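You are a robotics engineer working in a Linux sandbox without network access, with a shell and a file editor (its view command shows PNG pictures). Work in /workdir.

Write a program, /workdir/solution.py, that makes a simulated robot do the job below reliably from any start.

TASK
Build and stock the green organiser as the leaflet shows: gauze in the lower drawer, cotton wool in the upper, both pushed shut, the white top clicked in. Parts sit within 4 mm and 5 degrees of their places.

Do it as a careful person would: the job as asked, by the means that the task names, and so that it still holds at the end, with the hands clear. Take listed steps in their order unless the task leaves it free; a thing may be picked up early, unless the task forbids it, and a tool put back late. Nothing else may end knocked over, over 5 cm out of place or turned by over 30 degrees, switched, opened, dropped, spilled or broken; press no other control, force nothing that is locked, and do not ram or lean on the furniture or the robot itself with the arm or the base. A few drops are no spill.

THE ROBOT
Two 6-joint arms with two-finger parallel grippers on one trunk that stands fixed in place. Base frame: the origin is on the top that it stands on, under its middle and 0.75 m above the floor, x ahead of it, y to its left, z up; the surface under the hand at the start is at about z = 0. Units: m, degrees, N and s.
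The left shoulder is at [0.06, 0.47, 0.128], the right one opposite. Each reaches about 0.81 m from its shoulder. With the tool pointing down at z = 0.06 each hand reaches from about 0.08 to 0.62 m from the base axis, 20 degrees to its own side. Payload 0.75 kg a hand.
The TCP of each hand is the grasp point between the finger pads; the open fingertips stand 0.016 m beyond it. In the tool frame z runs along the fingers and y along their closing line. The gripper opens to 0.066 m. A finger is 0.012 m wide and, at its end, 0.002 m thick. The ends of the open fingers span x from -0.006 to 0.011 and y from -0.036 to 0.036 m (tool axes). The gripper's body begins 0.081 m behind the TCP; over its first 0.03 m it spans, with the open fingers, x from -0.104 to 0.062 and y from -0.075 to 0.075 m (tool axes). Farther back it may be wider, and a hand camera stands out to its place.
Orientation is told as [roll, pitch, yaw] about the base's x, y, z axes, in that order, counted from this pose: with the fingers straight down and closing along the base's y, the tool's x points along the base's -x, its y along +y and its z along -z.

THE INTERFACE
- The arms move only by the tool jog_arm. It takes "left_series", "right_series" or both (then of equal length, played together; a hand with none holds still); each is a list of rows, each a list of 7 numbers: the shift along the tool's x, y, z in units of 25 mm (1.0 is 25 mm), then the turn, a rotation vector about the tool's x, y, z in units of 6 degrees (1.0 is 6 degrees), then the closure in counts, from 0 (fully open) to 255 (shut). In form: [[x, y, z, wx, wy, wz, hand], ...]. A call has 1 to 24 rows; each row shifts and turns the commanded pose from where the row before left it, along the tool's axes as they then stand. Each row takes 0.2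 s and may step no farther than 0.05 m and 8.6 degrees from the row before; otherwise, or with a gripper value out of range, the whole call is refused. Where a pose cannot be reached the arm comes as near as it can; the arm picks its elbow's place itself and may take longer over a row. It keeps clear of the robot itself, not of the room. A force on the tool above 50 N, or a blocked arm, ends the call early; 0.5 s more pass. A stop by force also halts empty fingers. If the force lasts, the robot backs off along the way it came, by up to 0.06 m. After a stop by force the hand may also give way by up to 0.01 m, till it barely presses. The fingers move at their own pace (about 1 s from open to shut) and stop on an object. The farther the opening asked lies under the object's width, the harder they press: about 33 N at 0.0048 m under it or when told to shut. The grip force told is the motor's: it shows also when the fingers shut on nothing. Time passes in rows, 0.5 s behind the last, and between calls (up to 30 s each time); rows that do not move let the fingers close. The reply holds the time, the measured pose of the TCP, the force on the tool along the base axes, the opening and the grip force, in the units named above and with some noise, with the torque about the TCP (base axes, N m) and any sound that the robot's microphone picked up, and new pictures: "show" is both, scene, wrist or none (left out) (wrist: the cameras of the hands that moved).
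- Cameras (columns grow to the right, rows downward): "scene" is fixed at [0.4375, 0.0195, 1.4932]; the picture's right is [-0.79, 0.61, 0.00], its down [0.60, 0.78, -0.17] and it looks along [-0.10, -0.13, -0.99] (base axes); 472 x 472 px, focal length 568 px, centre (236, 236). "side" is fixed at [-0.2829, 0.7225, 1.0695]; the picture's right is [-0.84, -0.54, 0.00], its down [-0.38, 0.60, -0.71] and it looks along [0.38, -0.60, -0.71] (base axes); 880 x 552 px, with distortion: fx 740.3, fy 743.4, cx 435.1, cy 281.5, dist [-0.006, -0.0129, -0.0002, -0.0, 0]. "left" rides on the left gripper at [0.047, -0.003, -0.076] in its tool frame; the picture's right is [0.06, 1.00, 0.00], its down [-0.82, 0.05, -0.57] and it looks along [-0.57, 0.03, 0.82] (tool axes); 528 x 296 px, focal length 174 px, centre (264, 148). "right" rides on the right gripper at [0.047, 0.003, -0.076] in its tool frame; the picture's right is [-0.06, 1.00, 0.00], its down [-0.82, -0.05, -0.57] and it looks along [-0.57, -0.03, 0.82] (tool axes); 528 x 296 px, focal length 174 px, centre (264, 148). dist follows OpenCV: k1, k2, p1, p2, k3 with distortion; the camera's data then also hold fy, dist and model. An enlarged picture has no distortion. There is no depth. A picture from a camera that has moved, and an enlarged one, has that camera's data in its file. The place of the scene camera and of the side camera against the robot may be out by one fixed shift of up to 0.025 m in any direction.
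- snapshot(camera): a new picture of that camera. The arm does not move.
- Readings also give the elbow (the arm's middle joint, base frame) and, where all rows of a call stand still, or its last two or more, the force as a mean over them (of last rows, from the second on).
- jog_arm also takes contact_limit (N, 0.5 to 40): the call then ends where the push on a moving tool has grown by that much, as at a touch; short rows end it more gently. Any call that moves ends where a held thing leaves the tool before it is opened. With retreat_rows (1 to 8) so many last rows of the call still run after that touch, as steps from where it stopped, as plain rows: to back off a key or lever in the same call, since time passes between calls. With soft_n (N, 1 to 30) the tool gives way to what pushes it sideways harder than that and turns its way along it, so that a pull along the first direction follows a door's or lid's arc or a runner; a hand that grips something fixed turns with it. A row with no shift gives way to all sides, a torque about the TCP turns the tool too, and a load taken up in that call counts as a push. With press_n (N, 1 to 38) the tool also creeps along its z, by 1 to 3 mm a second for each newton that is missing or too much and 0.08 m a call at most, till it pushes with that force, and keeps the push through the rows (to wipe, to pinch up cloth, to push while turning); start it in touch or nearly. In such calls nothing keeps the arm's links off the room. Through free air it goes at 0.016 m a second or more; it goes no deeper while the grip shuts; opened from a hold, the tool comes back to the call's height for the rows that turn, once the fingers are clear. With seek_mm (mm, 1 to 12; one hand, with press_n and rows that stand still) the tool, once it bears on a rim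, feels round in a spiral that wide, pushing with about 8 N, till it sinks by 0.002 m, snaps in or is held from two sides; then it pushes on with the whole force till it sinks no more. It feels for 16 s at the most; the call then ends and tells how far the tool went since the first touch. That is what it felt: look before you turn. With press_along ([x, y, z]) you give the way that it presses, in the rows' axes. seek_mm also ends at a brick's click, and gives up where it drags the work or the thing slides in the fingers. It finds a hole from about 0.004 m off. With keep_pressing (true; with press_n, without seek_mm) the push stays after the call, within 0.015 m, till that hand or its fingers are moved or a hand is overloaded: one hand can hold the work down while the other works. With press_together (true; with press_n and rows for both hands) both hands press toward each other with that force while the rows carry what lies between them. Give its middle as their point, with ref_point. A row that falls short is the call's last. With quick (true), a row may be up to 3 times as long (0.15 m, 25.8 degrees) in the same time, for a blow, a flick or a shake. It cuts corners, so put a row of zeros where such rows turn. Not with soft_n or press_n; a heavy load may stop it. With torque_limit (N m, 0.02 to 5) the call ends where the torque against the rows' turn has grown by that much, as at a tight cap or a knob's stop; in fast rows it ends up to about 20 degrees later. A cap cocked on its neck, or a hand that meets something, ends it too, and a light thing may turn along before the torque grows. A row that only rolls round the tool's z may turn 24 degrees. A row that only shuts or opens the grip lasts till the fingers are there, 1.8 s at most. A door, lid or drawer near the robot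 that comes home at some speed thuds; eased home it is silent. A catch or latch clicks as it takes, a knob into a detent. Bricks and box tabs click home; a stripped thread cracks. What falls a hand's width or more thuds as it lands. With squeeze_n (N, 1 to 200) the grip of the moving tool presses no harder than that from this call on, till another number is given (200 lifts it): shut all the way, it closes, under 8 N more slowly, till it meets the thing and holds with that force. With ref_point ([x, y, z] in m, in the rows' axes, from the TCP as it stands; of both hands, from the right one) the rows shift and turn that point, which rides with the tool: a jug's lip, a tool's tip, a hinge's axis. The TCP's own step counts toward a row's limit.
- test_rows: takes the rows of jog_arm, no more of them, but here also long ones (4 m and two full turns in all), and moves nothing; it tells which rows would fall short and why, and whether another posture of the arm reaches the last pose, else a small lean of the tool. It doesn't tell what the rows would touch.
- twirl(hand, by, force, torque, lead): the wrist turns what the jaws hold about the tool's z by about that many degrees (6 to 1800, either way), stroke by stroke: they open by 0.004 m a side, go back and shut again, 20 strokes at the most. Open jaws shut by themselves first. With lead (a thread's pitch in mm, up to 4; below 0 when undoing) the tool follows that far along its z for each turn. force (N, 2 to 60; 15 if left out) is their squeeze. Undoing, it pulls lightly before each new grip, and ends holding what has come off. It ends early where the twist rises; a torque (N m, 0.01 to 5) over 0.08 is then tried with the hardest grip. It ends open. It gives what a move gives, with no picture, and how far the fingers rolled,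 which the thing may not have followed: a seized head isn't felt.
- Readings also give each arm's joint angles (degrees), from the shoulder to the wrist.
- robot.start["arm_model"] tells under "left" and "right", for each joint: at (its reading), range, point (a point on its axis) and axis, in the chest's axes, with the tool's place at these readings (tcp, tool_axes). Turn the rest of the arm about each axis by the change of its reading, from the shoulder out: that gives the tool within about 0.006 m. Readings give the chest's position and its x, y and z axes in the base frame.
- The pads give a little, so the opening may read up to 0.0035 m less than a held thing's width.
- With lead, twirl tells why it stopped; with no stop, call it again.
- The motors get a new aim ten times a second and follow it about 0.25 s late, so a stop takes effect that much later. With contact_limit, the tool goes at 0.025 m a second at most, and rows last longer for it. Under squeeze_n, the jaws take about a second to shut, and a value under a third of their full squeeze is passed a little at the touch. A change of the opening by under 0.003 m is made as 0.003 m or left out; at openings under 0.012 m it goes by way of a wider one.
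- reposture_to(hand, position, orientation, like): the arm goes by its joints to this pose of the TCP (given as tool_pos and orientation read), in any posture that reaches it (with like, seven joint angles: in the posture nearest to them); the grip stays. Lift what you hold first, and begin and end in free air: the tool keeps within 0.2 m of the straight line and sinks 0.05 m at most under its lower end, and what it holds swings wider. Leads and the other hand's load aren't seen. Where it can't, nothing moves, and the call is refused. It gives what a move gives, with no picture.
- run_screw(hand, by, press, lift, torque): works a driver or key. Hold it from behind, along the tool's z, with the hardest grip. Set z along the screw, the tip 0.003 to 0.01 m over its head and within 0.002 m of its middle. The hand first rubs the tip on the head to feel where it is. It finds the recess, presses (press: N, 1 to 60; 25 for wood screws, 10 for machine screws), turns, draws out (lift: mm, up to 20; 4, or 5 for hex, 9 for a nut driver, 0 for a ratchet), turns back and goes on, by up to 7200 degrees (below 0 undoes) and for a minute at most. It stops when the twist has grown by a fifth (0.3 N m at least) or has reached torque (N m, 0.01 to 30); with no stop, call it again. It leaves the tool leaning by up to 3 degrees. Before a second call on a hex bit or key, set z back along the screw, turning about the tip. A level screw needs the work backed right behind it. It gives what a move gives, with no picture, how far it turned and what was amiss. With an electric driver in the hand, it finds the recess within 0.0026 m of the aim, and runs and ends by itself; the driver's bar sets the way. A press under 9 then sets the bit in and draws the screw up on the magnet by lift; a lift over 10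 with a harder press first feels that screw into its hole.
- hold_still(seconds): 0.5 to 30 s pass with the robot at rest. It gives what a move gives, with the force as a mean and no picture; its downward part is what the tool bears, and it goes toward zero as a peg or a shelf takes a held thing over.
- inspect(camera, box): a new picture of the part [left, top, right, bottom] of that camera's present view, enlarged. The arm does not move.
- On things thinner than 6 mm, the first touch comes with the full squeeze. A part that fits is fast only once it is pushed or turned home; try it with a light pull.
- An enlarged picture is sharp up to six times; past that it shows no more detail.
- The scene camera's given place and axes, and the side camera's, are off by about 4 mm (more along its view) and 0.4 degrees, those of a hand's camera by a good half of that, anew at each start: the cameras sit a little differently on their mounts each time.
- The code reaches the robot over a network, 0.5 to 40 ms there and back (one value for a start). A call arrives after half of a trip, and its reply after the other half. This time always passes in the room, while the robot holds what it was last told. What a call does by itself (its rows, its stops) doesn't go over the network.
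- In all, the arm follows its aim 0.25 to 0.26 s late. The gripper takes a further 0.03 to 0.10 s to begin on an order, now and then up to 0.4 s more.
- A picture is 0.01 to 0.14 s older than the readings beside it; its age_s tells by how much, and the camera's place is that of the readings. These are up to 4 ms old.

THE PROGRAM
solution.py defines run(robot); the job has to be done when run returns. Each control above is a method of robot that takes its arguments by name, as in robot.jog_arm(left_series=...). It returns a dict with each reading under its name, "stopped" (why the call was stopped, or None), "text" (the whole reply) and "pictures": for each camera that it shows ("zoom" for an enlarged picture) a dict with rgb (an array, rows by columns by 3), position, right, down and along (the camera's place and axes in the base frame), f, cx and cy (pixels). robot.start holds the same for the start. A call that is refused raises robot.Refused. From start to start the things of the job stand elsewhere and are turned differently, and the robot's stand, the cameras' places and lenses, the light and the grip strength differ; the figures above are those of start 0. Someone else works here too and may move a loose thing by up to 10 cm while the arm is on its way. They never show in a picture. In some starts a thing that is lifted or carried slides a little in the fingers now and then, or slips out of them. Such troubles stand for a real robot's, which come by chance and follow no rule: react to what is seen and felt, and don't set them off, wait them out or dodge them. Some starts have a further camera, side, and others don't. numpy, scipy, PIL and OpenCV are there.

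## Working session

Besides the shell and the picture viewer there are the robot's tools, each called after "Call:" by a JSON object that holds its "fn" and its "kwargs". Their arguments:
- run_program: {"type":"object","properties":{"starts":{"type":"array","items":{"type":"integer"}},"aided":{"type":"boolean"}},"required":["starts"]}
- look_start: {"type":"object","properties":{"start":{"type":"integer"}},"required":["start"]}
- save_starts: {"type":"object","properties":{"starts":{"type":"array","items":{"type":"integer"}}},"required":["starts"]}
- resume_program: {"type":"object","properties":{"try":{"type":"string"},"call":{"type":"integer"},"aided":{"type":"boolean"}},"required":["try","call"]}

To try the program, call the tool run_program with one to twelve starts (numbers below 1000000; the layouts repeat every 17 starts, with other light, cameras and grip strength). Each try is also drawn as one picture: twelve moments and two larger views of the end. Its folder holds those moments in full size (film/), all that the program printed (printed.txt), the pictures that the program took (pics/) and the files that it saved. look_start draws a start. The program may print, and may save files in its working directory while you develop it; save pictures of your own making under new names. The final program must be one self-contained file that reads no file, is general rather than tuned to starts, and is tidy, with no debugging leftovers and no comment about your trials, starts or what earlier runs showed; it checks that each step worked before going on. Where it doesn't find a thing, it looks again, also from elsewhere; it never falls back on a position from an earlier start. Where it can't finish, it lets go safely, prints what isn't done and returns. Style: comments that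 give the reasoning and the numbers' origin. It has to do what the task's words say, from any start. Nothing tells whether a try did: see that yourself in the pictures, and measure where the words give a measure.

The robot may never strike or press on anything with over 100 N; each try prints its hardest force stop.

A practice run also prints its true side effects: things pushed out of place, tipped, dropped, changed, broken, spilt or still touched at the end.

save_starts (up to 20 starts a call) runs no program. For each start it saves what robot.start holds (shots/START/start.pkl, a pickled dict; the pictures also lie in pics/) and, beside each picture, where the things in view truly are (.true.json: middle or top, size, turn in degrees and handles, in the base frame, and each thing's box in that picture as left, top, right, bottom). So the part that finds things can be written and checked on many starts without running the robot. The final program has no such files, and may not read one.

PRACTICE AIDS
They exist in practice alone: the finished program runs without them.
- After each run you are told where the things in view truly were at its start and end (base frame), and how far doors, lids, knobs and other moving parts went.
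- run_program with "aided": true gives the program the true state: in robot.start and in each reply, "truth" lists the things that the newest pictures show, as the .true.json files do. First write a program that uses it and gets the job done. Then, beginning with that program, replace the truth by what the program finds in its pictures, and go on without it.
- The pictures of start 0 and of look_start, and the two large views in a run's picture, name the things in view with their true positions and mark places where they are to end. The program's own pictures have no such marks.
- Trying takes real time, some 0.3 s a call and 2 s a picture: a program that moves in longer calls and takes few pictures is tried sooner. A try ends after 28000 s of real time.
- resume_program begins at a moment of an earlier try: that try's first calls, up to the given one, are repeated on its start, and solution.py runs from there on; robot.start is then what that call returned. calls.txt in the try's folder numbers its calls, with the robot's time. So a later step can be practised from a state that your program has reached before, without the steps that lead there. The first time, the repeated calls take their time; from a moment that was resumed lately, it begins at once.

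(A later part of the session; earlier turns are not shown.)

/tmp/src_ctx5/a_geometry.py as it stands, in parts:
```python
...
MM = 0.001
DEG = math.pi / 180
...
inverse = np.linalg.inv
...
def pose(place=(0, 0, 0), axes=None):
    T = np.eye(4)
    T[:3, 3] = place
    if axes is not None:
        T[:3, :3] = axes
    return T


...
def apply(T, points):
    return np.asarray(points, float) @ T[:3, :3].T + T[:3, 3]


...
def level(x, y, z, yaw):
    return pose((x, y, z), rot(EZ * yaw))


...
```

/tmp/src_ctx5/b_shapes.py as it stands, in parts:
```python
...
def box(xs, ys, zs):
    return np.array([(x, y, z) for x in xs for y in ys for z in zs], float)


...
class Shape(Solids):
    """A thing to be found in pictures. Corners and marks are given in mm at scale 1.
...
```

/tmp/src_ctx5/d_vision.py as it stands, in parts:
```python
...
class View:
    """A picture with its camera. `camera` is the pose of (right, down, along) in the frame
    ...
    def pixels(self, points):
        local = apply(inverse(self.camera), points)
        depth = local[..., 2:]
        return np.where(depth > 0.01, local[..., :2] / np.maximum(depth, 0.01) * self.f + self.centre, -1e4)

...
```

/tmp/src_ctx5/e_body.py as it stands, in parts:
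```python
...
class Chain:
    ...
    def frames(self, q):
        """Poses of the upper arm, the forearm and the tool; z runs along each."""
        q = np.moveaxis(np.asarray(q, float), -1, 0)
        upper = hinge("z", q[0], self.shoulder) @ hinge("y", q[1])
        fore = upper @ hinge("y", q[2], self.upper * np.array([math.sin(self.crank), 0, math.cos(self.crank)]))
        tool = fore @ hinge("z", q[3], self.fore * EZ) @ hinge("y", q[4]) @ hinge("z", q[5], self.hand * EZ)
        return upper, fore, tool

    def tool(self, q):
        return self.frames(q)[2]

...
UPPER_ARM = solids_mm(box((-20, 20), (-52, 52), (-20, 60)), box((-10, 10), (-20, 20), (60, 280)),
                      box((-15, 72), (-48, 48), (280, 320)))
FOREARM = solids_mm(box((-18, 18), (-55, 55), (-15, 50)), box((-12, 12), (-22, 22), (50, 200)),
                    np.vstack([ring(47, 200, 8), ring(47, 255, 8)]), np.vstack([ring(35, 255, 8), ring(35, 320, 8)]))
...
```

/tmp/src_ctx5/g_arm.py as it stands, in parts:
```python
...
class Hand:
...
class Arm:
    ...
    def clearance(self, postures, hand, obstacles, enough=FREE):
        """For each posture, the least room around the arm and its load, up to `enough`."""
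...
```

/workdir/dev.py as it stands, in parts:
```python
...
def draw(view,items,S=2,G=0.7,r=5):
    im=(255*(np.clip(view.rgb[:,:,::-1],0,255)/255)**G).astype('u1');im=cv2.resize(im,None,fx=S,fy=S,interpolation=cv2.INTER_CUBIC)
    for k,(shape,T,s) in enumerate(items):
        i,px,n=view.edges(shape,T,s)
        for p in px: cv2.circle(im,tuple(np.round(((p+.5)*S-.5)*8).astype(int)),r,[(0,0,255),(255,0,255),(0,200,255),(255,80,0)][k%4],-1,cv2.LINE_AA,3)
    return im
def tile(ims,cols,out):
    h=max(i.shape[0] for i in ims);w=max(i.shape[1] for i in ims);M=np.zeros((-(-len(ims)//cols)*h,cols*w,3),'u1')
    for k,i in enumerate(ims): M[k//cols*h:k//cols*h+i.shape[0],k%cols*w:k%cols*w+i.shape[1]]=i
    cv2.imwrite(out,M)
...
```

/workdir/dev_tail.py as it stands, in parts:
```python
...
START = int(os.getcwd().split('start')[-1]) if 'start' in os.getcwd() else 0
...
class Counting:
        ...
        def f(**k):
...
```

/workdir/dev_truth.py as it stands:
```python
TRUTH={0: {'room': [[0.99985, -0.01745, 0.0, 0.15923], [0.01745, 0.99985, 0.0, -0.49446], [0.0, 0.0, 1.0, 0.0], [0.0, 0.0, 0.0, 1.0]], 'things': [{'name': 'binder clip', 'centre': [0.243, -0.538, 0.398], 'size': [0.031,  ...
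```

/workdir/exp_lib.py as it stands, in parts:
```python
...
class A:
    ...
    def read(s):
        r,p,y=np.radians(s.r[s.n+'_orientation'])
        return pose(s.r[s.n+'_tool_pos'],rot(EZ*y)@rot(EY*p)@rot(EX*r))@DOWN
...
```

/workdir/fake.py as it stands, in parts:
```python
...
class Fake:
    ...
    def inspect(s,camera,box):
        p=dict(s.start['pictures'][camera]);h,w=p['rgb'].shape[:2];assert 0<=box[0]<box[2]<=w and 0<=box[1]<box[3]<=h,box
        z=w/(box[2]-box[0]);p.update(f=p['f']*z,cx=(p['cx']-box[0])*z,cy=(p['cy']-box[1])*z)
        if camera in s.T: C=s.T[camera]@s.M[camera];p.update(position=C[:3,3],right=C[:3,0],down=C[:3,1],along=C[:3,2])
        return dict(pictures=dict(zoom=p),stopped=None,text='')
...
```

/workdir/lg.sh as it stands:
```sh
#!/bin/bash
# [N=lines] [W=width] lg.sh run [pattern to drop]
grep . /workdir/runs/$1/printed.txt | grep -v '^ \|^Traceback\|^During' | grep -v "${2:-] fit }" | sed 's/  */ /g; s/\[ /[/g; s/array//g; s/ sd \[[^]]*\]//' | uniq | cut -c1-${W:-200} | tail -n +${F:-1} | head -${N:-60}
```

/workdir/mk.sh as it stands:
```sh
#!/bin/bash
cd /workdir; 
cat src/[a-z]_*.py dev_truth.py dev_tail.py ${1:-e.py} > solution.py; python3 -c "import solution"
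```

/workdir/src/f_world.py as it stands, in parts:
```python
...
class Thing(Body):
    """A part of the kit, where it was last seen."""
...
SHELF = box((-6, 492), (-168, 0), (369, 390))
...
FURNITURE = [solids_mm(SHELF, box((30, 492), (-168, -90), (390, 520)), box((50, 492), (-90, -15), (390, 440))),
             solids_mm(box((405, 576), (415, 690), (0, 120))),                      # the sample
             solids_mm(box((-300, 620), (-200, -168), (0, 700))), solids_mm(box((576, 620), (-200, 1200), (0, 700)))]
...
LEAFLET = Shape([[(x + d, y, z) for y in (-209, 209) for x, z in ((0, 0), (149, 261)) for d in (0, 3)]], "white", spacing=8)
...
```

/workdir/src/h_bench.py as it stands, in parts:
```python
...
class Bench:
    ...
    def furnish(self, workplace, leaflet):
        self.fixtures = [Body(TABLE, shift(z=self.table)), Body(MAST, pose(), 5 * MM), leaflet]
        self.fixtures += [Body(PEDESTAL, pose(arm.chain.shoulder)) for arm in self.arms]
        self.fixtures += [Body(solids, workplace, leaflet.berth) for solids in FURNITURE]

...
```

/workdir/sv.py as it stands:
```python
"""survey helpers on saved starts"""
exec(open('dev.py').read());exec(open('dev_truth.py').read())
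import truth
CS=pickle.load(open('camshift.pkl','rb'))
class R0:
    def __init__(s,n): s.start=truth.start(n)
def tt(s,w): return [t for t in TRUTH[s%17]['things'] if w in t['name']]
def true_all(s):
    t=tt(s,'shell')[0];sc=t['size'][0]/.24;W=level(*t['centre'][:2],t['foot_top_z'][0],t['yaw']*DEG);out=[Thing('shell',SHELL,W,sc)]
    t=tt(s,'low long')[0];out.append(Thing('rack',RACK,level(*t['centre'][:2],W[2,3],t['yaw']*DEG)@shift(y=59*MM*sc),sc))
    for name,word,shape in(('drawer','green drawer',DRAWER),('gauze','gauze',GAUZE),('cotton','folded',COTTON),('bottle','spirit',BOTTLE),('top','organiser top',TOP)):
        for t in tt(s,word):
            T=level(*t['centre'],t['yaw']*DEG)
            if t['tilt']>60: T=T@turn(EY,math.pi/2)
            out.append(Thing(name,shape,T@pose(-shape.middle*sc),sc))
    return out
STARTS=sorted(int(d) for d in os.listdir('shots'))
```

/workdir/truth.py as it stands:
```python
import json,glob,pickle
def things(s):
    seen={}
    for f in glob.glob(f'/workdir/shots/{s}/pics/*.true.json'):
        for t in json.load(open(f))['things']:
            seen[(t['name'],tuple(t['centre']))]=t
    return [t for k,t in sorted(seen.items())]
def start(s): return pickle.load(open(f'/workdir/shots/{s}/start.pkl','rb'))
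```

```bash
cd /workdir && N=150 W=150 ./lg.sh 019_start18 '] fit \|adjust\|] measure\|__init__\|] hover\|roll_call \[\]\|clear_view'; cat mv.py; python3 mv.py 019_start21 201 209
```

```text
[358s c146] get_bearings shell err [0.36 56.3 -0.85 -0.07 0.28 -1.91] 1.021/1.017 room [-0.35 -8.25 -0.18] [([-0. , -0.1, 0.2, -1. , -1.6, 1.9]), ([0.
[367s c150] examine dividers' board False at [33.2 -33.8 4. ] err 3.0s
[368s c151] examine dividers' board False at [21.2 -33.6 4. ] err 0.9s
[369s c152] examine dividers' board False at [21.4 -38. 4. ] err 0.8s
[371s c153] examine drawer False at [20.11 6.4 2.22] err 1.2s
[372s c154] examine drawer False at [26.59 23.6 2.22] err 0.8s
[373s c155] examine drawer False at [27.61 23.2 2.22] err 0.8s
[374s c156] examine drawer False at [20.11 6.4 2.22] err 1.2s
[375s c157] examine drawer False at [26.59 23.6 2.22] err 0.8s
[376s c158] examine drawer False at [27.61 23.2 2.22] err 0.8s
[377s c159] examine gauze False at [51.6 14.2 1.23] err 0.8s
[378s c160] examine gauze False at [51.6 14.2 1.23] err 0.6s
[379s c161] examine cotton wool False at [44.8 32.6 1.4] err 0.9s
[380s c162] examine cotton wool False at [44.8 32.6 1.4] err 0.5s
[380s c163] examine cotton wool False at [51.4 14.6 1.4] err 0.6s
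[383s c164] examine top False at [43.8 -40.4 1.07] err 1.8s
[384s c165] examine top False at [43.8 -40.4 1.07] err 1.2s
[386s c166] examine bottle False at [27.8 -48.4 5.85] err 1.2s
[387s c167] examine bottle False at [27.8 -48.4 5.85] err 1.0s
[405s c170] examine dividers' board True at [33.4 -33.8 4. ] err 5.7s
[412s c171] examine top True at [43.6 -40.2 1.07] err [1. -4. -2.] 3.2s
[414s c172] examine bottle True at [27.6 -48.4 5.85] err [1. -2. 3.] 1.4s
[422s c176] examine drawer True at [26.99 23.4 2.22] err [1. -2. -1.] 1.8s
[427s c178] examine gauze True at [51.6 13.4 1.23] err [3. -3. -1.] 3.2s
[429s c179] examine cotton wool False at [44.8 32.4 1.4] err 1.0s
[429s c180] examine cotton wool False at [44.8 32.4 1.4] err 0.6s
[430s c181] examine cotton wool False at [34.2 39.2 1.4] err 0.5s
[437s c185] examine cotton wool False at [45. 32.6 1.4] err 1.6s
[443s c188] examine drawer True at [20.31 6.4 2.22] err [-2. 9. -2.] 1.6s
[451s c192] examine cotton wool True at [45.4 32.4 1.4] err [4. -3. 2.] 1.0s
[452s c193] unpack [([0.22, 0.29, 0.02]), ([0.35, 0.22, 0.01])] 0.7s
[456s c195] plan DividerJob tall long divider right cost [1.03] at [-22.45 0. 62.95] z [0. 0. -1.] x [-1. 0. 0.] end [44.3 18.9 2.2] 1.0s
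[469s c204] take ('width', 0.0016, 32.4) 12.4s
[515s c233] do DONE DividerJob tall long divider [0.6 0.27 0.67] 63.3s
[519s c235] plan DividerJob low long divider right cost [0.52] at [0. 0. 40.5] z [0. 0. -1.] x [-1. 0. 0.] end [44.3 -23. 2.2] 0.7s
[534s c246] take ('width', 0.0016, 32.2) 15.1s
[574s c270] do DONE DividerJob low long divider [0.18 0.41 0.15] 59.3s
[578s c272] plan DividerJob left short divider right cost [0.99] at [0. 0. 42.92] z [0. 0. -1.] x [-1. 0. 0.] end [19.95 -48.91 2.2 ] 0.6s
[595s c286] take ('width', 0.0016, 33.0) 17.1s
[646s c313] do DONE DividerJob left short divider [0.27 1.62 0.97] 72.2s
[650s c315] plan DividerJob right short divider right cost [1.1] at [0. 0. 42.92] z [0. 0. -1.] x [-1. 0. 0.] end [68.65 -48.91 2.2 ] 0.6s
[667s c326] take ('width', 0.0016, 33.5) 16.3s
[706s c349] do DONE DividerJob right short divider [0.64 0.77 0.15] 59.0s
[709s c351] plan DividerJob tall short divider right cost [1.64] at [1.63 0. 57.48] z [0.41 0. -0.91] x [-0.91 0. -0.41] end [44.3 46.86 2.2 ] 0.8s
[725s c364] take ('width', 0.0016, 32.5) 15.5s
[767s c391] do DONE DividerJob tall short divider [0.79 0.19 0.35] 61.1s
[771s c393] plan DrawerJob lower drawer left cost [0.54] at [-41.79 -19.02 31.92] z [0. 0.17 -0.98] x [-0. -0.98 -0.17] end [-74.35 -100.7 2.2 ] 1.6s
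[784s c403] take ('width', 0.0018, 32.7) 13.2s
[846s c441] reach_for right cost [0.4] z [0.68 -0.12 -0.72] width 0.0 17.0s
[860s c449] reach_for right cost [0.4] z [0.68 -0.12 -0.72] width 0.0 5.8s
[870s c457] reach_for right cost [0.4] z [0.68 -0.12 -0.72] width 0.0 6.0s
[893s c472] reach_for left cost [0.4] z [0.68 -0.12 -0.72] width 0.0 18.8s
[915s c487] reach_for right cost [0.39] z [0.68 -0.12 -0.72] width 0.0 15.6s
[940s c503] reach_for left cost [0.4] z [0.68 -0.12 -0.72] width 0.0 20.8s
[965s c521] reach_for right cost [0.39] z [0.68 -0.12 -0.72] width 0.0 21.3s
[975s c529] reach_for right cost [0.39] z [0.68 -0.12 -0.72] width 0.0 5.4s
[999s c544] reach_for left cost [0.39] z [0.68 -0.12 -0.72] width 0.0 20.7s
[1003s c548] do DONE DrawerJob lower drawer [0.74 0.12 0.47] 236.8s
[1007s c550] plan StockJob gauze left cost [14.61] at [1.65 12.98 24.07] z [-0.1 -0.17 -0.98] x [-0.02 0.98 -0.17] end [-74.35 -1.3 78. ] 1.3s
[1026s c562] take ('width', 0.05, 5.5) 18.5s
[1057s c580] do DONE StockJob gauze [3.87 1.49 0.7 ] 53.9s
[1060s c582] plan DrawerJob upper drawer left cost [0.94] at [-41.79 -51.03 31.8 ] z [0. 0. -1.] x [-0. -1. 0.] end [-74.35 -60.7 46. ] 0.4s
[1073s c593] take ('width', 0.0016, 33.0) 12.7s
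[1146s c634] reach_for left cost [0.39] z [0.68 -0.12 -0.72] width 0.0 24.0s
[1153s c638] do DONE DrawerJob upper drawer [0.95 0.58 2.1 ] 95.7s
[1157s c640] plan StockJob cotton wool left cost [11.45] at [0. 5.47 24.89] z [-0. -0.34 -0.94] x [-0. -0.94 0.34] end [-74.35 -1.3 69. ] 1.3s
[1171s c649] take ('width', 0.0442, 4.9) 13.8s
[1210s c667] do DONE StockJob cotton wool [1.81 1.07 5.58] 57.2s
[1213s c669] plan BottleJob bottle right cost [0.99] at [-0. -4.95 109.04] z [0. 0.71 -0.71] x [-0. -0.71 -0.71] end [81.56 46.86 4.2 ] 0.3s
[1224s c678] take ('width', 0.0212, 32.9) 10.9s
[1276s c704] do DONE BottleJob bottle [0.88 1.8 0.18] 66.0s
[1286s c706] plan TopJob top right cost [5.41] at [-41.89 26.76 20.61] z [-0. -0.74 -0.67] x [-0. 0.67 -0.74] end [-74.35 0. 94.6 ] 7.0s
[1300s c716] STOPPED stopped in row 3 (right hand): the arm was blocked (upper arm on something outside); the commanded pose is now the measured one
top: the right arm was stopped (stopped in row 3 (right hand): the arm was blocked (upper arm on something outside); the commanded pose is now the mea
[1309s c718] plan TopJob top right cost [5.43] at [-41.89 26.76 20.61] z [-0. -0.74 -0.67] x [-0. 0.67 -0.74] end [-74.35 0. 94.6 ] 7.0s
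[1320s c726] STOPPED stopped in row 3 (right hand): the arm was blocked (upper arm on something outside); the commanded pose is now the measured one
top: the right arm was stopped (stopped in row 3 (right hand): the arm was blocked (upper arm on something outside); the commanded pose is now the mea
[1328s c728] plan TopJob top right cost [5.47] at [-41.89 26.76 20.61] z [-0. -0.74 -0.67] x [-0. 0.67 -0.74] end [-74.35 0. 94.6 ] 6.7s
[1339s c737] STOPPED stopped in row 2 (right hand): the arm was blocked (upper arm on something outside); the commanded pose is now the measured one
top: the right arm was stopped (stopped in row 2 (right hand): the arm was blocked (upper arm on something outside); the commanded pose is now the mea
[1348s c739] plan TopJob top right cost [5.42] at [-41.89 26.76 20.61] z [-0. -0.74 -0.67] x [-0. 0.67 -0.74] end [-74.35 0. 94.6 ] 6.9s
[1360s c748] STOPPED stopped in row 1 (right hand): the arm was blocked (upper arm on something outside); the commanded pose is now the measured one
top: the right arm was stopped (stopped in row 1 (right hand): the arm was blocked (upper arm on something outside); the commanded pose is now the mea
[1368s c750] plan TopJob top right cost [5.45] at [-41.89 26.76 20.61] z [-0. -0.74 -0.67] x [-0. 0.67 -0.74] end [-74.35 0. 94.6 ] 6.9s
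[1380s c759] STOPPED stopped in row 2 (right hand): the arm was blocked (upper arm on something outside); the commanded pose is now the measured one
top: the right arm was stopped (stopped in row 2 (right hand): the arm was blocked (upper arm on something outside); the commanded pose is now the mea
[1389s c761] plan TopJob top right cost [5.41] at [-41.89 26.76 20.61] z [-0. -0.74 -0.67] x [-0. 0.67 -0.74] end [-74.35 0. 94.6 ] 6.9s
[1401s c770] STOPPED stopped in row 2 (right hand): the arm was blocked (upper arm on something outside); the commanded pose is now the measured one
top: the right arm was stopped (stopped in row 2 (right hand): the arm was blocked (upper arm on something outside); the commanded pose is now the mea
[1410s c772] plan TopJob top right cost [5.39] at [-41.89 26.76 20.61] z [-0. -0.74 -0.67] x [-0. 0.67 -0.74] end [-74.35 0. 94.6 ] 7.0s
[1421s c781] STOPPED stopped in row 2 (right hand): the arm was blocked (upper arm on something outside); the commanded pose is now the measured one
top: the right arm was stopped (stopped in row 2 (right hand): the arm was blocked (upper arm on something outside); the commanded pose is now the mea
[1430s c783] plan TopJob top right cost [5.46] at [-41.89 26.76 20.61] z [-0. -0.74 -0.67] x [-0. 0.67 -0.74] end [-74.35 0. 94.6 ] 6.9s
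[1440s c791] STOPPED stopped in row 3 (right hand): the arm was blocked (upper arm on something outside); the commanded pose is now the measured one
top: the right arm was stopped (stopped in row 3 (right hand): the arm was blocked (upper arm on something outside); the commanded pose is now the mea
[1449s c793] plan TopJob top right cost [5.43] at [-41.89 26.76 20.61] z [-0. -0.74 -0.67] x [-0. 0.67 -0.74] end [-74.35 0. 94.6 ] 7.0s
[1459s c802] STOPPED stopped in row 2 (right hand): the arm was blocked (upper arm on something outside); the commanded pose is now the measured one
top: the right arm was stopped (stopped in row 2 (right hand): the arm was blocked (upper arm on something outside); the commanded pose is now the mea
[1468s c804] plan TopJob top right cost [5.47] at [-41.89 26.76 20.61] z [-0. -0.74 -0.67] x [-0. 0.67 -0.74] end [-74.35 0. 94.6 ] 6.9s
[1477s c812] STOPPED stopped in row 3 (right hand): the arm was blocked (upper arm on something outside); the commanded pose is now the measured one
top: the right arm was stopped (stopped in row 3 (right hand): the arm was blocked (upper arm on something outside); the commanded pose is now the mea
[1486s c814] plan TopJob top right cost [5.44] at [-41.89 26.76 20.61] z [-0. -0.74 -0.67] x [-0. 0.67 -0.74] end [-74.35 0. 94.6 ] 7.1s
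[1497s c824] STOPPED stopped in row 3 (right hand): the arm was blocked (upper arm on something outside); the commanded pose is now the measured one
top: the right arm was stopped (stopped in row 3 (right hand): the arm was blocked (upper arm on something outside); the commanded pose is now the mea
[1506s c826] plan TopJob top right cost [5.5] at [-41.89 26.76 20.61] z [-0. -0.74 -0.67] x [-0. 0.67 -0.74] end [-74.35 0. 94.6 ] 6.9s
[1516s c835] STOPPED stopped in row 2 (right hand): the arm was blocked (upper arm on something outside); the commanded pose is now the measured one
top: the right arm was stopped (stopped in row 2 (right hand): the arm was blocked (upper arm on something outside); the commanded pose is now the mea
[1524s c837] plan TopJob top right cost [5.48] at [-41.89 26.76 20.61] z [-0. -0.74 -0.67] x [-0. 0.67 -0.74] end [-74.35 0. 94.6 ] 6.8s
[1534s c846] STOPPED stopped in row 3 (right hand): the arm was blocked (upper arm on something outside); the commanded pose is now the measured one
top: the right arm was stopped (stopped in row 3 (right hand): the arm was blocked (upper arm on something outside); the commanded pose is now the mea
[1543s c848] plan TopJob top right cost [5.4] at [-41.89 26.76 20.61] z [-0. -0.74 -0.67] x [-0. 0.67 -0.74] end [-74.35 0. 94.6 ] 6.8s
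[1552s c856] STOPPED stopped in row 2 (right hand): the arm was blocked (upper arm on something outside); the commanded pose is now the measured one
top: the right arm was stopped (stopped in row 2 (right hand): the arm was blocked (upper arm on something outside); the commanded pose is now the mea
Stopped, the top could not be put in its place. Not done: top.
[1560s c859] end
exec(open('dev.py').read())
import truth
run=sys.argv[1];st=truth.start(int(run.split('start')[1])%17)
ch={n:Chain(st['arm_model'][n],np.array(st['chest position'])) for n in('left','right')}
for m in pickle.load(open(f'runs/{run}/moves.pkl','rb')):
    if int(sys.argv[2])<=m['call']<=int(sys.argv[3]):
        c=ch[m['arm']];P=lambda q:c.tool(q)[:3,3]*1e3
        print(m['call'],m['arm'][0],len(m['path']),'want',P(m['path'][-1])-P(m['q0']),'miss',P(m['q1'])-P(m['path'][-1]),'aim-q',(m['aim']-m['q1'])/DEG,'dq',(m['path'][-1]-m['q0'])/DEG,'F',m['force'])
202 r 18 want [158.33 -88.93 -52.69] miss [ 1.03  0.61 -3.82] aim-q [ 0.14  0.02  0.8  -0.17 -0.23  0.31] dq [ -19.58    5.64    3.22  -16.8     0.2  -103.37] F [-2.6, -2.5, -0.7]
203 r 18 want [  95.96 -154.8   -31.98] miss [-0.87  1.71 -3.15] aim-q [ 0.02  0.18  0.41 -0.57  0.08 -0.2 ] dq [ -19.37    5.2     3.08  -17.1     0.23 -102.89] F [2.8, 2.5, 4.9]
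205 r 10 want [-120.74  -39.52  208.44] miss [-3.33 -4.83  3.92] aim-q [ 1.96  0.11 -0.44 -1.93  0.49  1.13] dq [  4.97 -32.12  -4.02  -0.07  -2.91  -4.93] F [-0.4, 1.6, -6.1]
206 r 11 want [ 23.98 -23.04  43.13] miss [ 6.43  0.05 -3.47] aim-q [ 2.4   0.26 -0.49 -2.35  0.26  1.45] dq [-19.92   4.2  -10.24  18.14  -4.27  35.21] F [-0.6, -1.2, -1.5]
207 r 19 want [-108.31   -7.42   -1.22] miss [-1.51 -2.19  1.58] aim-q [ 223.09   -0.76    0.79 -202.76   57.9    43.66] dq [-16.73 -18.1   10.6   17.95   3.24  84.04] F [1.3, -0.6, 7.5]
208 r 19 want [-83.86  51.54 -23.56] miss [ 81.38 -51.53  21.02] aim-q [ 207.      6.88   11.62 -153.18   55.    175.12] dq [ 24.35 -18.12  10.94 -15.3   -7.94 106.42] F [0.3, 0.0, 2.9]
208 r 19 want [-121.14  134.17  -65.4 ] miss [ 121.14 -134.17   65.4 ] aim-q [ 191.32   14.59   23.28 -128.2    39.73  -72.26] dq [  6.97 -36.02  21.53   3.8   -5.17 188.86] F [0.3, 0.0, 2.9]
209 l 11 want [ 59.6  106.09 159.12] miss [-1.37 -0.04  3.7 ] aim-q [ 0.07 -0.08 -0.95  0.1   0.56  0.47] dq [ -5.02 -14.51  -6.06  37.54  19.46  23.64] F [0.9, -3.3, -2.9]
```

View /workdir/runs/019_start18/film.png

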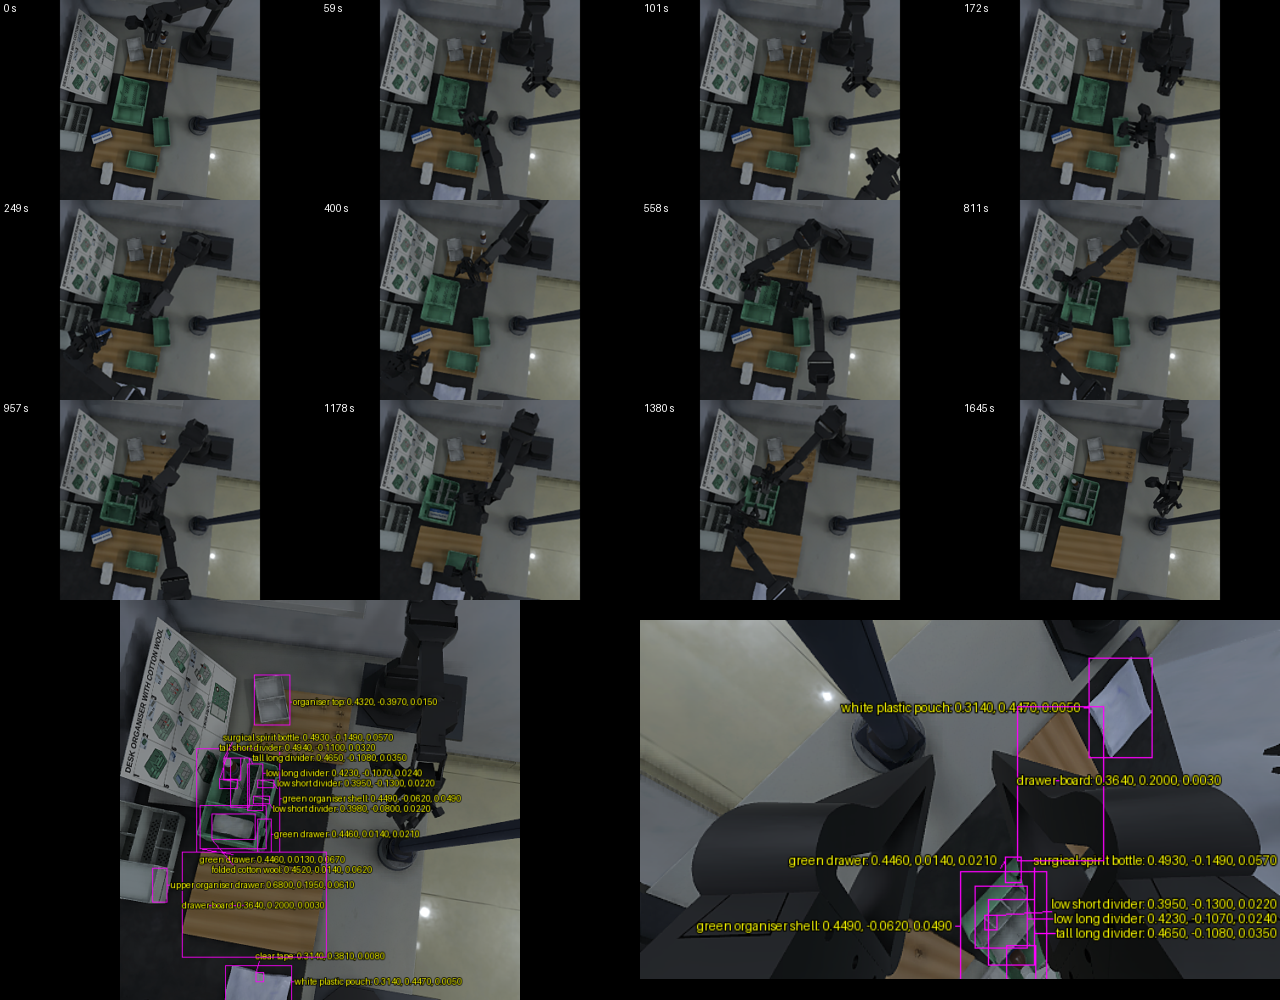

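```bash
cd /workdir && N=75 W=120 ./lg.sh 019_start18 'adjust' | cut -c1-110; grep adjust runs/019_start18/printed.txt | awk 'length>95' | tail -8; grep -n -i "heard\|someone\|moved" runs/019_start18/replies.txt | head
```

```text
[1s c1] fit 001 leaflet*: match 0.63 sup 50 ev 26 d [-0.95 1.19 0.23 -0.08 -0.03 0.03] 0.2s
[1s c1] fit 002 workplace*: match 0.34 sup 35 ev 3 d [-8.87 13.89 0.35 -0.01 0.01 -2.13] 0.2s
[14s c4] clear_view [([0.3 , 0.47, 0.31]), ([-0.05, -0.21, 0.2 ])] 12.3s
[23s c6] fit 003 shell*: match 0.29 sup 507 ev -29 d [-0.5 -0.35 -0. -0.05 0.64 0.01] 1.0s
[24s c6] fit 004 shell*: match 0.13 sup 233 ev -312 d [-7.95 -10.76 0.04 -0.27 0.18 0.09] 1.0s
[25s c6] fit 005 shell*: match 0.16 sup 277 ev -258 d [2.05 1.78 0.01 -0.28 -0.22 -0.38] 1.0s
[37s c10] fit 006 shell*: match 0.73 sup 622 ev 361 d [26.33 -24.24 -30. -2.04 0.47 -1.11] 0.8s
[43s c13] fit 007 shell*: match 0.77 sup 748 ev 457 d [-4.12 11.28 6.03 0.88 -0.07 1.95] 0.9s
[48s c15] fit 008 shell*: match 0.79 sup 889 ev 550 d [-1.01 -1.27 0.88 0.24 0.22 -0.06] 0.9s
[52s c17] fit 009 shell*: match 0.73 sup 818 ev 484 d [1.21 0.28 1.19 0.15 0.32 -0.01] 0.9s
[63s c21] fit 010 shell*: match 0.78 sup 969 ev 597 d [-0.32 0.97 0.69 0.08 0.2 0.03] 1.0s
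[68s c23] fit 011 shell*: match 0.80 sup 923 ev 577 d [0.22 -0.05 0.35 -0.13 -0.47 0.06] 0.9s
[80s c28] fit 012 shell*: match 0.78 sup 906 ev 559 d [-0.39 -0.28 0.25 0.05 0.15 0.08] 0.9s
[96s c36] fit 013 shell*: match 0.76 sup 841 ev 509 d [12. -9.74 -13.33 -3.25 -1.28 0.11] 0.9s
[102s c38] fit 014 shell*: match 0.75 sup 757 ev 455 d [-0.75 2.22 3.25 -0.43 0.22 0.1 ] 1.0s
[107s c40] fit 015 shell*: match 0.79 sup 1131 ev 704 d [4.11 1.52 -0.66 0.52 -0.27 -0.39] 0.9s
[112s c43] fit 016 shell*: match 0.79 sup 950 ev 591 d [1.24 0.77 -0.07 0.09 -0.31 -0.09] 1.1s
[118s c46] fit 017 shell*: match 0.85 sup 952 ev 616 d [1.11 0.04 0.35 0.11 -0.27 -0.03] 1.0s
[124s c48] fit 018 shell*: match 0.77 sup 901 ev 551 d [0.9 2.47 0.36 -0.51 -0.16 -0.08] 1.0s
[131s c51] fit 019 shell*: match 0.70 sup 726 ev 417 d [1.76 0.82 0.79 -0.44 0.03 -0.04] 0.9s
[137s c52] clear_view [([-0.1 , 0.19, 0.34]), ([0.07, 0.1 , 0.19])] 3.8s
[138s c53] fit 020 shell*: match 0.83 sup 1467 ev 932 d [-20.5 12.91 4.79 0.02 -0.33 0.83] 1.1s
[138s c53] clear_view [([-0.1 , 0.19, 0.34]), ([0.07, 0.1 , 0.19])] 0.2s
[150s c55] fit 021 shell*: match 0.83 sup 1509 ev 961 d [0.12 -0.12 0. -0.04 0.3 -0.14] 1.1s
[151s c55] fit 022 shell*: match 0.18 sup 335 ev -222 d [-10.92 -9.3 0.04 -0.49 0.08 2.07] 1.1s
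[152s c55] fit 023 shell*: match 0.14 sup 263 ev -294 d [2.44 0.49 -0.01 0.24 -0.17 0.45] 1.1s
[167s c62] fit 024 shell*: match 0.75 sup 812 ev 487 d [20.88 -13.93 -4.4 0.03 0.05 -0.96] 1.0s
[173s c65] fit 025 shell*: match 0.74 sup 770 ev 458 d [3.13 -12.75 -4.2 -2.23 1.11 -1.65] 1.0s
[186s c70] fit 026 shell*: match 0.73 sup 803 ev 475 d [-0.17 -1.74 -0.76 -0.22 -0.26 -0.13] 0.9s
[190s c72] fit 027 shell*: match 0.75 sup 787 ev 473 d [0.52 0.27 0.07 -0.02 0.08 0.01] 0.9s
[203s c77] fit 028 shell*: match 0.73 sup 902 ev 530 d [0.24 0.59 0.72 0.04 0.08 0.04] 1.0s
[213s c81] fit 029 shell*: match 0.80 sup 903 ev 565 d [0.05 0.56 -0.14 0.1 0.07 0.02] 0.9s
[219s c83] fit 030 shell*: match 0.73 sup 630 ev 367 d [-1.87 55.71 0.14 -0.07 -0.27 -1.41] 0.7s
[223s c85] fit 031 shell*: match 0.35 sup 398 ev 55 d [-10.05 39.29 4.06 4.41 1.03 -0.1 ] 1.0s
[227s c87] fit 032 shell*: match 0.29 sup 278 ev -10 d [-7.22 44.36 2.24 6.55 0.75 0.28] 0.8s
[234s c91] fit 033 shell*: match 0.79 sup 698 ev 428 d [-13.19 41.13 7.27 -2.35 2.43 0.68] 0.9s
[239s c93] fit 034 shell*: match 0.79 sup 1060 ev 656 d [2.68 3.26 2.07 -0.51 -0.42 0.4 ] 0.9s
[242s c95] fit 035 shell*: match 0.78 sup 1172 ev 722 d [2.5 -0.71 -1.13 -0.86 -1.23 -0.25] 1.0s
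[247s c97] fit 036 shell*: match 0.75 sup 817 ev 489 d [-1.55 -0.75 1.47 -0.24 -0.3 0.06] 0.8s
[251s c99] fit 037 shell*: match 0.78 sup 1203 ev 740 d [-0.53 -0.21 0.99 0.36 0.1 -0.22] 0.9s
[257s c101] clear_view [([0.48, 0.48, 0.25]), ([0.13, -0.13, 0.18])] 5.3s
[259s c102] fit 038 shell*: match 0.83 sup 1504 ev 932 d [-0.13 36.67 6.88 -0.03 -0. -3.72] 0.9s
[259s c102] clear_view [([0.48, 0.48, 0.25]), ([0.13, -0.13, 0.18])] 0.2s
[269s c104] fit 039 shell*: match 0.82 sup 1524 ev 968 d [-0.08 0.88 0. -0.07 0.28 0.36] 1.0s
[270s c104] fit 040 shell*: match 0.14 sup 266 ev -288 d [-3.73 8.06 -0.01 0.2 -0.43 -0.79] 1.0s
[270s c104] fit 041 shell*: match 0.16 sup 297 ev -262 d [3.51 12.04 0.04 0.17 -0.01 2.21] 0.9s
[277s c107] fit 042 shell*: match 0.76 sup 729 ev 441 d [-3.65 17.83 -4.91 0.09 -0.17 2.2 ] 0.8s
[280s c109] fit 043 shell*: match 0.73 sup 835 ev 491 d [3.22 2.91 2. 0.12 -0.63 0.55] 0.9s
[283s c111] fit 044 shell*: match 0.77 sup 889 ev 544 d [0.87 1.49 2.16 0.19 0.04 0.14] 0.8s
[290s c114] fit 045 shell*: match 0.75 sup 895 ev 535 d [-0.06 -0.11 0.72 -0.15 -0.07 -0.04] 1.0s
[294s c116] fit 046 shell*: match 0.78 sup 1048 ev 642 d [-0.08 -0.01 -0.17 0.01 0. 0. ] 1.0s
[297s c118] fit 047 shell*: match 0.76 sup 996 ev 604 d [0.55 -0.29 -0.01 -0. -0.04 -0.01] 0.9s
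[309s c123] fit 048 shell*: match 0.72 sup 890 ev 521 d [0.58 0.05 0.4 -0.02 -0.2 0.03] 0.9s
[316s c126] fit 049 shell*: match 0.73 sup 860 ev 505 d [2.06 -11.7 -10.23 -3.13 0.43 0.89] 1.0s
[320s c128] fit 050 shell*: match 0.78 sup 897 ev 551 d [4.26 -1.88 -3.42 -0.12 -0.25 -0.07] 1.0s
[323s c130] fit 051 shell*: match 0.78 sup 964 ev 591 d [-0.66 0.72 -1.29 -0.09 -0.01 -0.03] 0.9s
[328s c132] fit 052 shell*: match 0.80 sup 922 ev 578 d [1.65 1.79 -1.19 0.37 -0.09 -0.07] 0.9s
[334s c135] fit 053 shell*: match 0.72 sup 742 ev 432 d [2.74 0.62 0.9 -0. -0.06 0.01] 0.9s
[339s c137] fit 054 shell*: match 0.74 sup 1068 ev 638 d [-0.7 1.05 0.94 -0.17 0.12 0.07] 1.0s
[347s c141] fit 055 shell*: match 0.78 sup 1102 ev 675 d [-1.03 -0.7 0.71 -0.33 -0.01 0.09] 1.0s
[355s c144] clear_view [([0.49, 0.52, 0.26]), ([-0.06, -0.2 , 0.33])] 6.3s
[356s c145] fit 056 shell*: match 0.83 sup 1480 ev 940 d [-21.43 12.6 0.01 0.01 0.02 0.6 ] 0.7s
[357s c146] fit 057 leaflet*: match 0.59 sup 42 ev 20 d [-2.54 4.75 0.17 -0.1 -0.04 -0.23] 0.2s
[358s c146] fit 058 workplace*: match 0.36 sup 45 ev 6 d [-10.22 7.5 -0.25 0.01 -0.02 -1.95] 0.3s
[358s c146] get_bearings shell err [0.36 56.3 -0.85 -0.07 0.28 -1.91] 1.021/1.017 room [-0.35 -8.25 -0.18] [([
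[360s c148] clear_view [([0.49, 0.52, 0.26]), ([-0.06, -0.2 , 0.33])] 0.2s
[367s c150] fit 059 dividers' board*: match 0.00 sup 0 ev 0 d [0. 0. 0. 0. 0. 0.] 0.1s
[367s c150] examine dividers' board False at [33.2 -33.8 4. ] err 3.0s
[368s c151] fit 060 dividers' board*: match 0.00 sup 0 ev 0 d [0. 0. 0. 0. 0. 0.] 0.1s
[368s c151] examine dividers' board False at [21.2 -33.6 4. ] err 0.9s
[369s c152] fit 061 dividers' board*: match 0.00 sup 0 ev 0 d [0. 0. 0. 0. 0. -0.] 0.1s
[369s c152] examine dividers' board False at [21.4 -38. 4. ] err 0.8s
[371s c153] fit 062 drawer*: match 0.00 sup 0 ev 0 d [0. 0. 0. 0. 0. -0.] 0.1s
[371s c153] fit 063 drawer*: match 0.00 sup 0 ev 0 d [0. 0. 0. 0. 0. -0.] 0.1s
[371s c153] examine drawer False at [20.11 6.4 2.22] err 1.2s
```

```bash
cd /workdir && cat > an25.py <<'EOF'
exec(open('sv.py').read())
run=sys.argv[1];s=int(run.split('start')[1]);b=Bench(R0(s%17));TT=true_all(s);b.table=TT[0].pose[2,3]
b.furnish(np.array(TRUTH[s%17]['room']),Thing('leaflet',LEAFLET,np.array(TRUTH[s%17]['leaflet']),1.,0))
for a in b.arms:a.berth=0
for m in pickle.load(open(f'runs/{run}/moves.pkl','rb')):
    if str(m['call']) in sys.argv[2:]:
        a=b.arms[m['arm']=='right'];q=np.vstack([m['q0'],m['path']])
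        print(m['call'],a.name,'tcp',a.chain.tool(q[[0,-1]])[:,:3,3].ravel(),'shell',a.clearance(q,Hand(),[TT[0]],.2).min().round(3),'q1',m['q1']/DEG,'shelf',(a.clearance(np.vstack([q[[0,-1]],m['q1']]),Hand(),[b.fixtures[5]],.2)*1e3).round(1),'elbow',apply(inverse(b.fixtures[5].pose),a.chain.frames(m['q1'])[1][:3,3])*1e3)
EOF
python3 an25.py 019_start18 78 79 80 82 84 714 715 716 726 737 748 759 770; grep -A14 -e '--- 716 ' runs/019_start18/replies.txt | cut -c1-200
```

```text
78 left tcp [0.29 0.06 0.19 0.37 0.03 0.2 ] shell 0.048 q1 [-65.36  11.01  93.89  45.49  42.7   11.6 ] shelf [200. 200. 200.] elbow [-70.91 805.47 412.28]
79 left tcp [0.37 0.03 0.2  0.39 0.01 0.19] shell 0.033 q1 [-61.52  24.69  68.9   22.95  60.89 -70.  ] shelf [200. 200. 200.] elbow [-34.5  752.31 376.84]
80 left tcp [ 0.39  0.01  0.19  0.38 -0.03  0.18] shell 0.035 q1 [ -57.3    38.57   43.19   -0.14   79.86 -150.22] shelf [200. 200. 200.] elbow [  5.46 712.72 326.55]
82 left tcp [ 0.38 -0.03  0.18  0.45  0.1   0.21] shell 0.029 q1 [-26.73  37.81  51.16 -50.64  94.74 -33.97] shelf [200. 200. 200.] elbow [ 87.15 804.05 329.66]
84 right tcp [ 0.04 -0.13  0.3   0.27 -0.1   0.22] shell 0.057 q1 [ 70.78   3.95  89.55 -22.33  76.15  44.45] shelf [71.4 44.4 43.2] elbow [-106.08   46.8   424.28]
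715 right tcp [ 0.37 -0.35  0.05  0.38 -0.36  0.05] shell 0.036 q1 [ 44.58  17.11 117.07 -45.02  74.11 137.5 ] shelf [12.7 11.2 12.5] elbow [-28.58  71.75 398.3 ]
716 right tcp [ 0.37 -0.35  0.05  0.38 -0.36  0.05] shell 0.036 q1 [ 44.78  17.14 116.98 -45.07  74.23 137.69] shelf [12.5 11.2 12.9] elbow [-28.84  72.21 398.23]
726 right tcp [ 0.37 -0.35  0.05  0.38 -0.36  0.05] shell 0.034 q1 [ 44.81  17.26 117.12 -45.06  74.37 137.75] shelf [12.6 11.3 13. ] elbow [-28.48  72.68 397.91]
737 right tcp [ 0.37 -0.35  0.05  0.38 -0.36  0.05] shell 0.034 q1 [ 44.81  17.28 117.   -45.21  74.29 137.79] shelf [12.7 11.2 13. ] elbow [-28.4   72.75 397.86]
748 right tcp [ 0.37 -0.35  0.05  0.38 -0.36  0.05] shell 0.035 q1 [ 44.82  17.24 116.84 -45.06  74.11 137.77] shelf [12.6 11.2 13. ] elbow [-28.56  72.63 397.96]
759 right tcp [ 0.37 -0.35  0.05  0.38 -0.36  0.05] shell 0.034 q1 [ 44.78  17.3  117.11 -44.87  74.12 137.46] shelf [12.6 11.2 12.9] elbow [-28.29  72.74 397.82]
770 right tcp [ 0.37 -0.35  0.05  0.38 -0.36  0.05] shell 0.034 q1 [ 44.83  17.29 116.8  -45.29  74.32 137.64] shelf [12.6 11.1 13. ] elbow [-28.41  72.81 397.84]
--- 716 jog_arm [('right_series', 3)]
time: 1401.0
left_tool_pos: [0.4625, -0.0141, 0.1846]
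left_orientation: [-57.5, 35.1, 22.9]
left_ft_force: [-2.8, 1.7, -1.0]
left_ft_torque: [-0.1, 0.09, -0.08]
left_gripper_width: 0.066
left_grip_force: 0.1
left_joint angles: [37.7, 31.8, 0.0, 73.5, 68.5, 47.3, 42.7]
left_elbow: [0.225, 0.3422, 0.3521]
right_tool_pos: [0.3637, -0.3545, 0.0479]
right_orientation: [-1.4, -44.7, -69.2]
right_ft_force: [0.5, 0.8, 0.3]
right_ft_torque: [-0.06, 0.05, -0.05]
right_gripper_width: 0.0281
```

```bash
cd /workdir && cat > /tmp/e1.py <<'EOF'
def main(robot):
    R=np.array(TRUTH[START%17]['room']);out={}
    for cam in ('scene','side'):
        if cam not in robot.start['pictures']: continue
        v=View(robot.start['pictures'][cam])
        for nm,P in (('corner',apply(R,(.04,-.03,.38))),('elbow',np.array(robot.start['right_elbow'])),('under',apply(R,(.07,-.1,.3))),('far',apply(R,(.42,-.08,.33)))):
            c=v.pixels(P);h=v.size/(12 if cam=='side' else 9);c=c.clip(h,v.size-h)
            out[cam,nm]=robot.inspect(camera=cam,box=[int(x) for x in (*(c-h),*(c+h))])['pictures']['zoom']
    pickle.dump((out,robot.start),open('z.pkl','wb'))
EOF
./mk.sh /tmp/e1.py; python3 -c "
import truth
print([s for s in range(40) if 'side' in truth.start(s)['pictures']])"
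```

```text
[0, 1, 2, 3, 4, 5, 6, 7, 8, 9, 10, 11, 12, 13, 14, 15, 16, 17, 18, 19, 20, 21, 22, 23, 24, 25, 26, 27, 28, 29, 30, 31, 32, 33, 34, 35, 36, 37, 38, 39]
```

Call:
{"fn": "run_program", "kwargs": {"starts": [0], "aided": true}}

```text
start 0: the program ran to its end; ended at 0 s after 8 calls; force stops 0; side effects: none; picture: runs/020_start0/film.png
truly, at the start (base frame, m): green organiser shell middle [0.368, -0.09, 0.051], turned -82.0 degrees; tall long divider middle [0.323, -0.381, 0.042], turned -86.0 degrees; low long divider middle [0.268, -0.384, 0.03], turned -86.0 degrees; tall short divider middle [0.217, -0.455, 0.039], turned -86.0 degrees; low short divider middle [0.208, -0.317, 0.029], turned -86.0 degrees; low short divider middle [0.213, -0.386, 0.029], turned -86.0 degrees; surgical spirit bottle middle [0.205, -0.079, 0.056], turned 8.0 degrees; green drawer middle [0.243, 0.243, 0.029], turned -90.0 degrees; green drawer middle [0.167, 0.086, 0.029], turned -158.0 degrees; gauze pack middle [0.463, 0.121, 0.019], turned -155.0 degrees; folded cotton wool middle [0.453, 0.277, 0.021], turned 165.0 degrees; organiser top middle [0.434, -0.492, 0.016], turned -6.0 degrees; binder clip middle [0.243, -0.538, 0.398], turned -9.0 degrees; binder clip jaw middle [0.242, -0.545, 0.406], turned to -0.0 degrees (shut 0.0, open 40.0); drawer board middle [0.316, 0.181, 0.004], turned -90.0 degrees; makeup brush middle [0.538, -0.525, 0.407], turned 1.0 degrees
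truly, at the end (base frame, m): green organiser shell middle [0.368, -0.09, 0.051], turned -82.0 degrees; tall long divider middle [0.323, -0.381, 0.042], turned -86.0 degrees; low long divider middle [0.268, -0.384, 0.03], turned -86.0 degrees; tall short divider middle [0.217, -0.455, 0.039], turned -86.0 degrees; low short divider middle [0.208, -0.317, 0.029], turned -86.0 degrees; low short divider middle [0.213, -0.386, 0.029], turned -86.0 degrees; surgical spirit bottle middle [0.205, -0.079, 0.056], turned 8.0 degrees; green drawer middle [0.243, 0.243, 0.029], turned -90.0 degrees; green drawer middle [0.167, 0.086, 0.029], turned -158.0 degrees; gauze pack middle [0.463, 0.121, 0.019], turned -155.0 degrees; folded cotton wool middle [0.453, 0.277, 0.021], turned 165.0 degrees; organiser top middle [0.434, -0.492, 0.016], turned -6.0 degrees; binder clip middle [0.243, -0.538, 0.398], turned -9.0 degrees; binder clip jaw middle [0.242, -0.545, 0.406], turned to -0.0 degrees (shut 0.0, open 40.0); drawer board middle [0.316, 0.181, 0.004], turned -90.0 degrees; makeup brush middle [0.538, -0.525, 0.407], turned 1.0 degrees
truly, parts that move: binder clip jaw turns from 0 (shut) to 40 (open) degrees: -0 at the start, -0 to -0 on the way, -0 at the end
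```

```bash
cd /workdir && cat > an26.py <<'EOF'
exec(open('sv.py').read())
out,st=pickle.load(open('runs/020_start0/z.pkl','rb'));b=Bench(R0(0));R=np.array(TRUTH[0]['room']);TT=true_all(0);a=b.arms[1]
SH=Shape([c/MM for f in (FURNITURE[4:]) for c in f.corner_sets]+[SHELF],'white',spacing=4);U=Shape([c/MM for c in UPPER_ARM.corner_sets],'white',spacing=4);Fo=Shape([c/MM for c in FOREARM.corner_sets],'white',spacing=4)
clip=[t for t in TRUTH[0]['things'] if t['name']=='binder clip'][0];print(clip);CL=Shape([box(*[(-s*500,s*500) for s in clip['size']])],'white')
fr=a.chain.frames(a.joints);ims=[]
for key in (('side','corner'),('side','elbow'),('side','under'),('scene','corner')):
    v=View(out[key]);v.camera[:3,3]+=CS[0,key[0]]
    ims.append(draw(v,[(SH,R,1),(U,fr[0],1),(Fo,fr[1],1),(CL,level(*clip['centre'],clip['yaw']*DEG),1)],.9 if key[0]=='side' else 1.05,.6,7))
tile(ims,2,'v/a.png')
EOF
python3 an26.py
```

```text
{'name': 'binder clip', 'centre': [0.243, -0.538, 0.398], 'size': [0.031, 0.048, 0.017], 'yaw': -9.0, 'tilt': 0, 'foot_top_z': [0.389, 0.406]}
```

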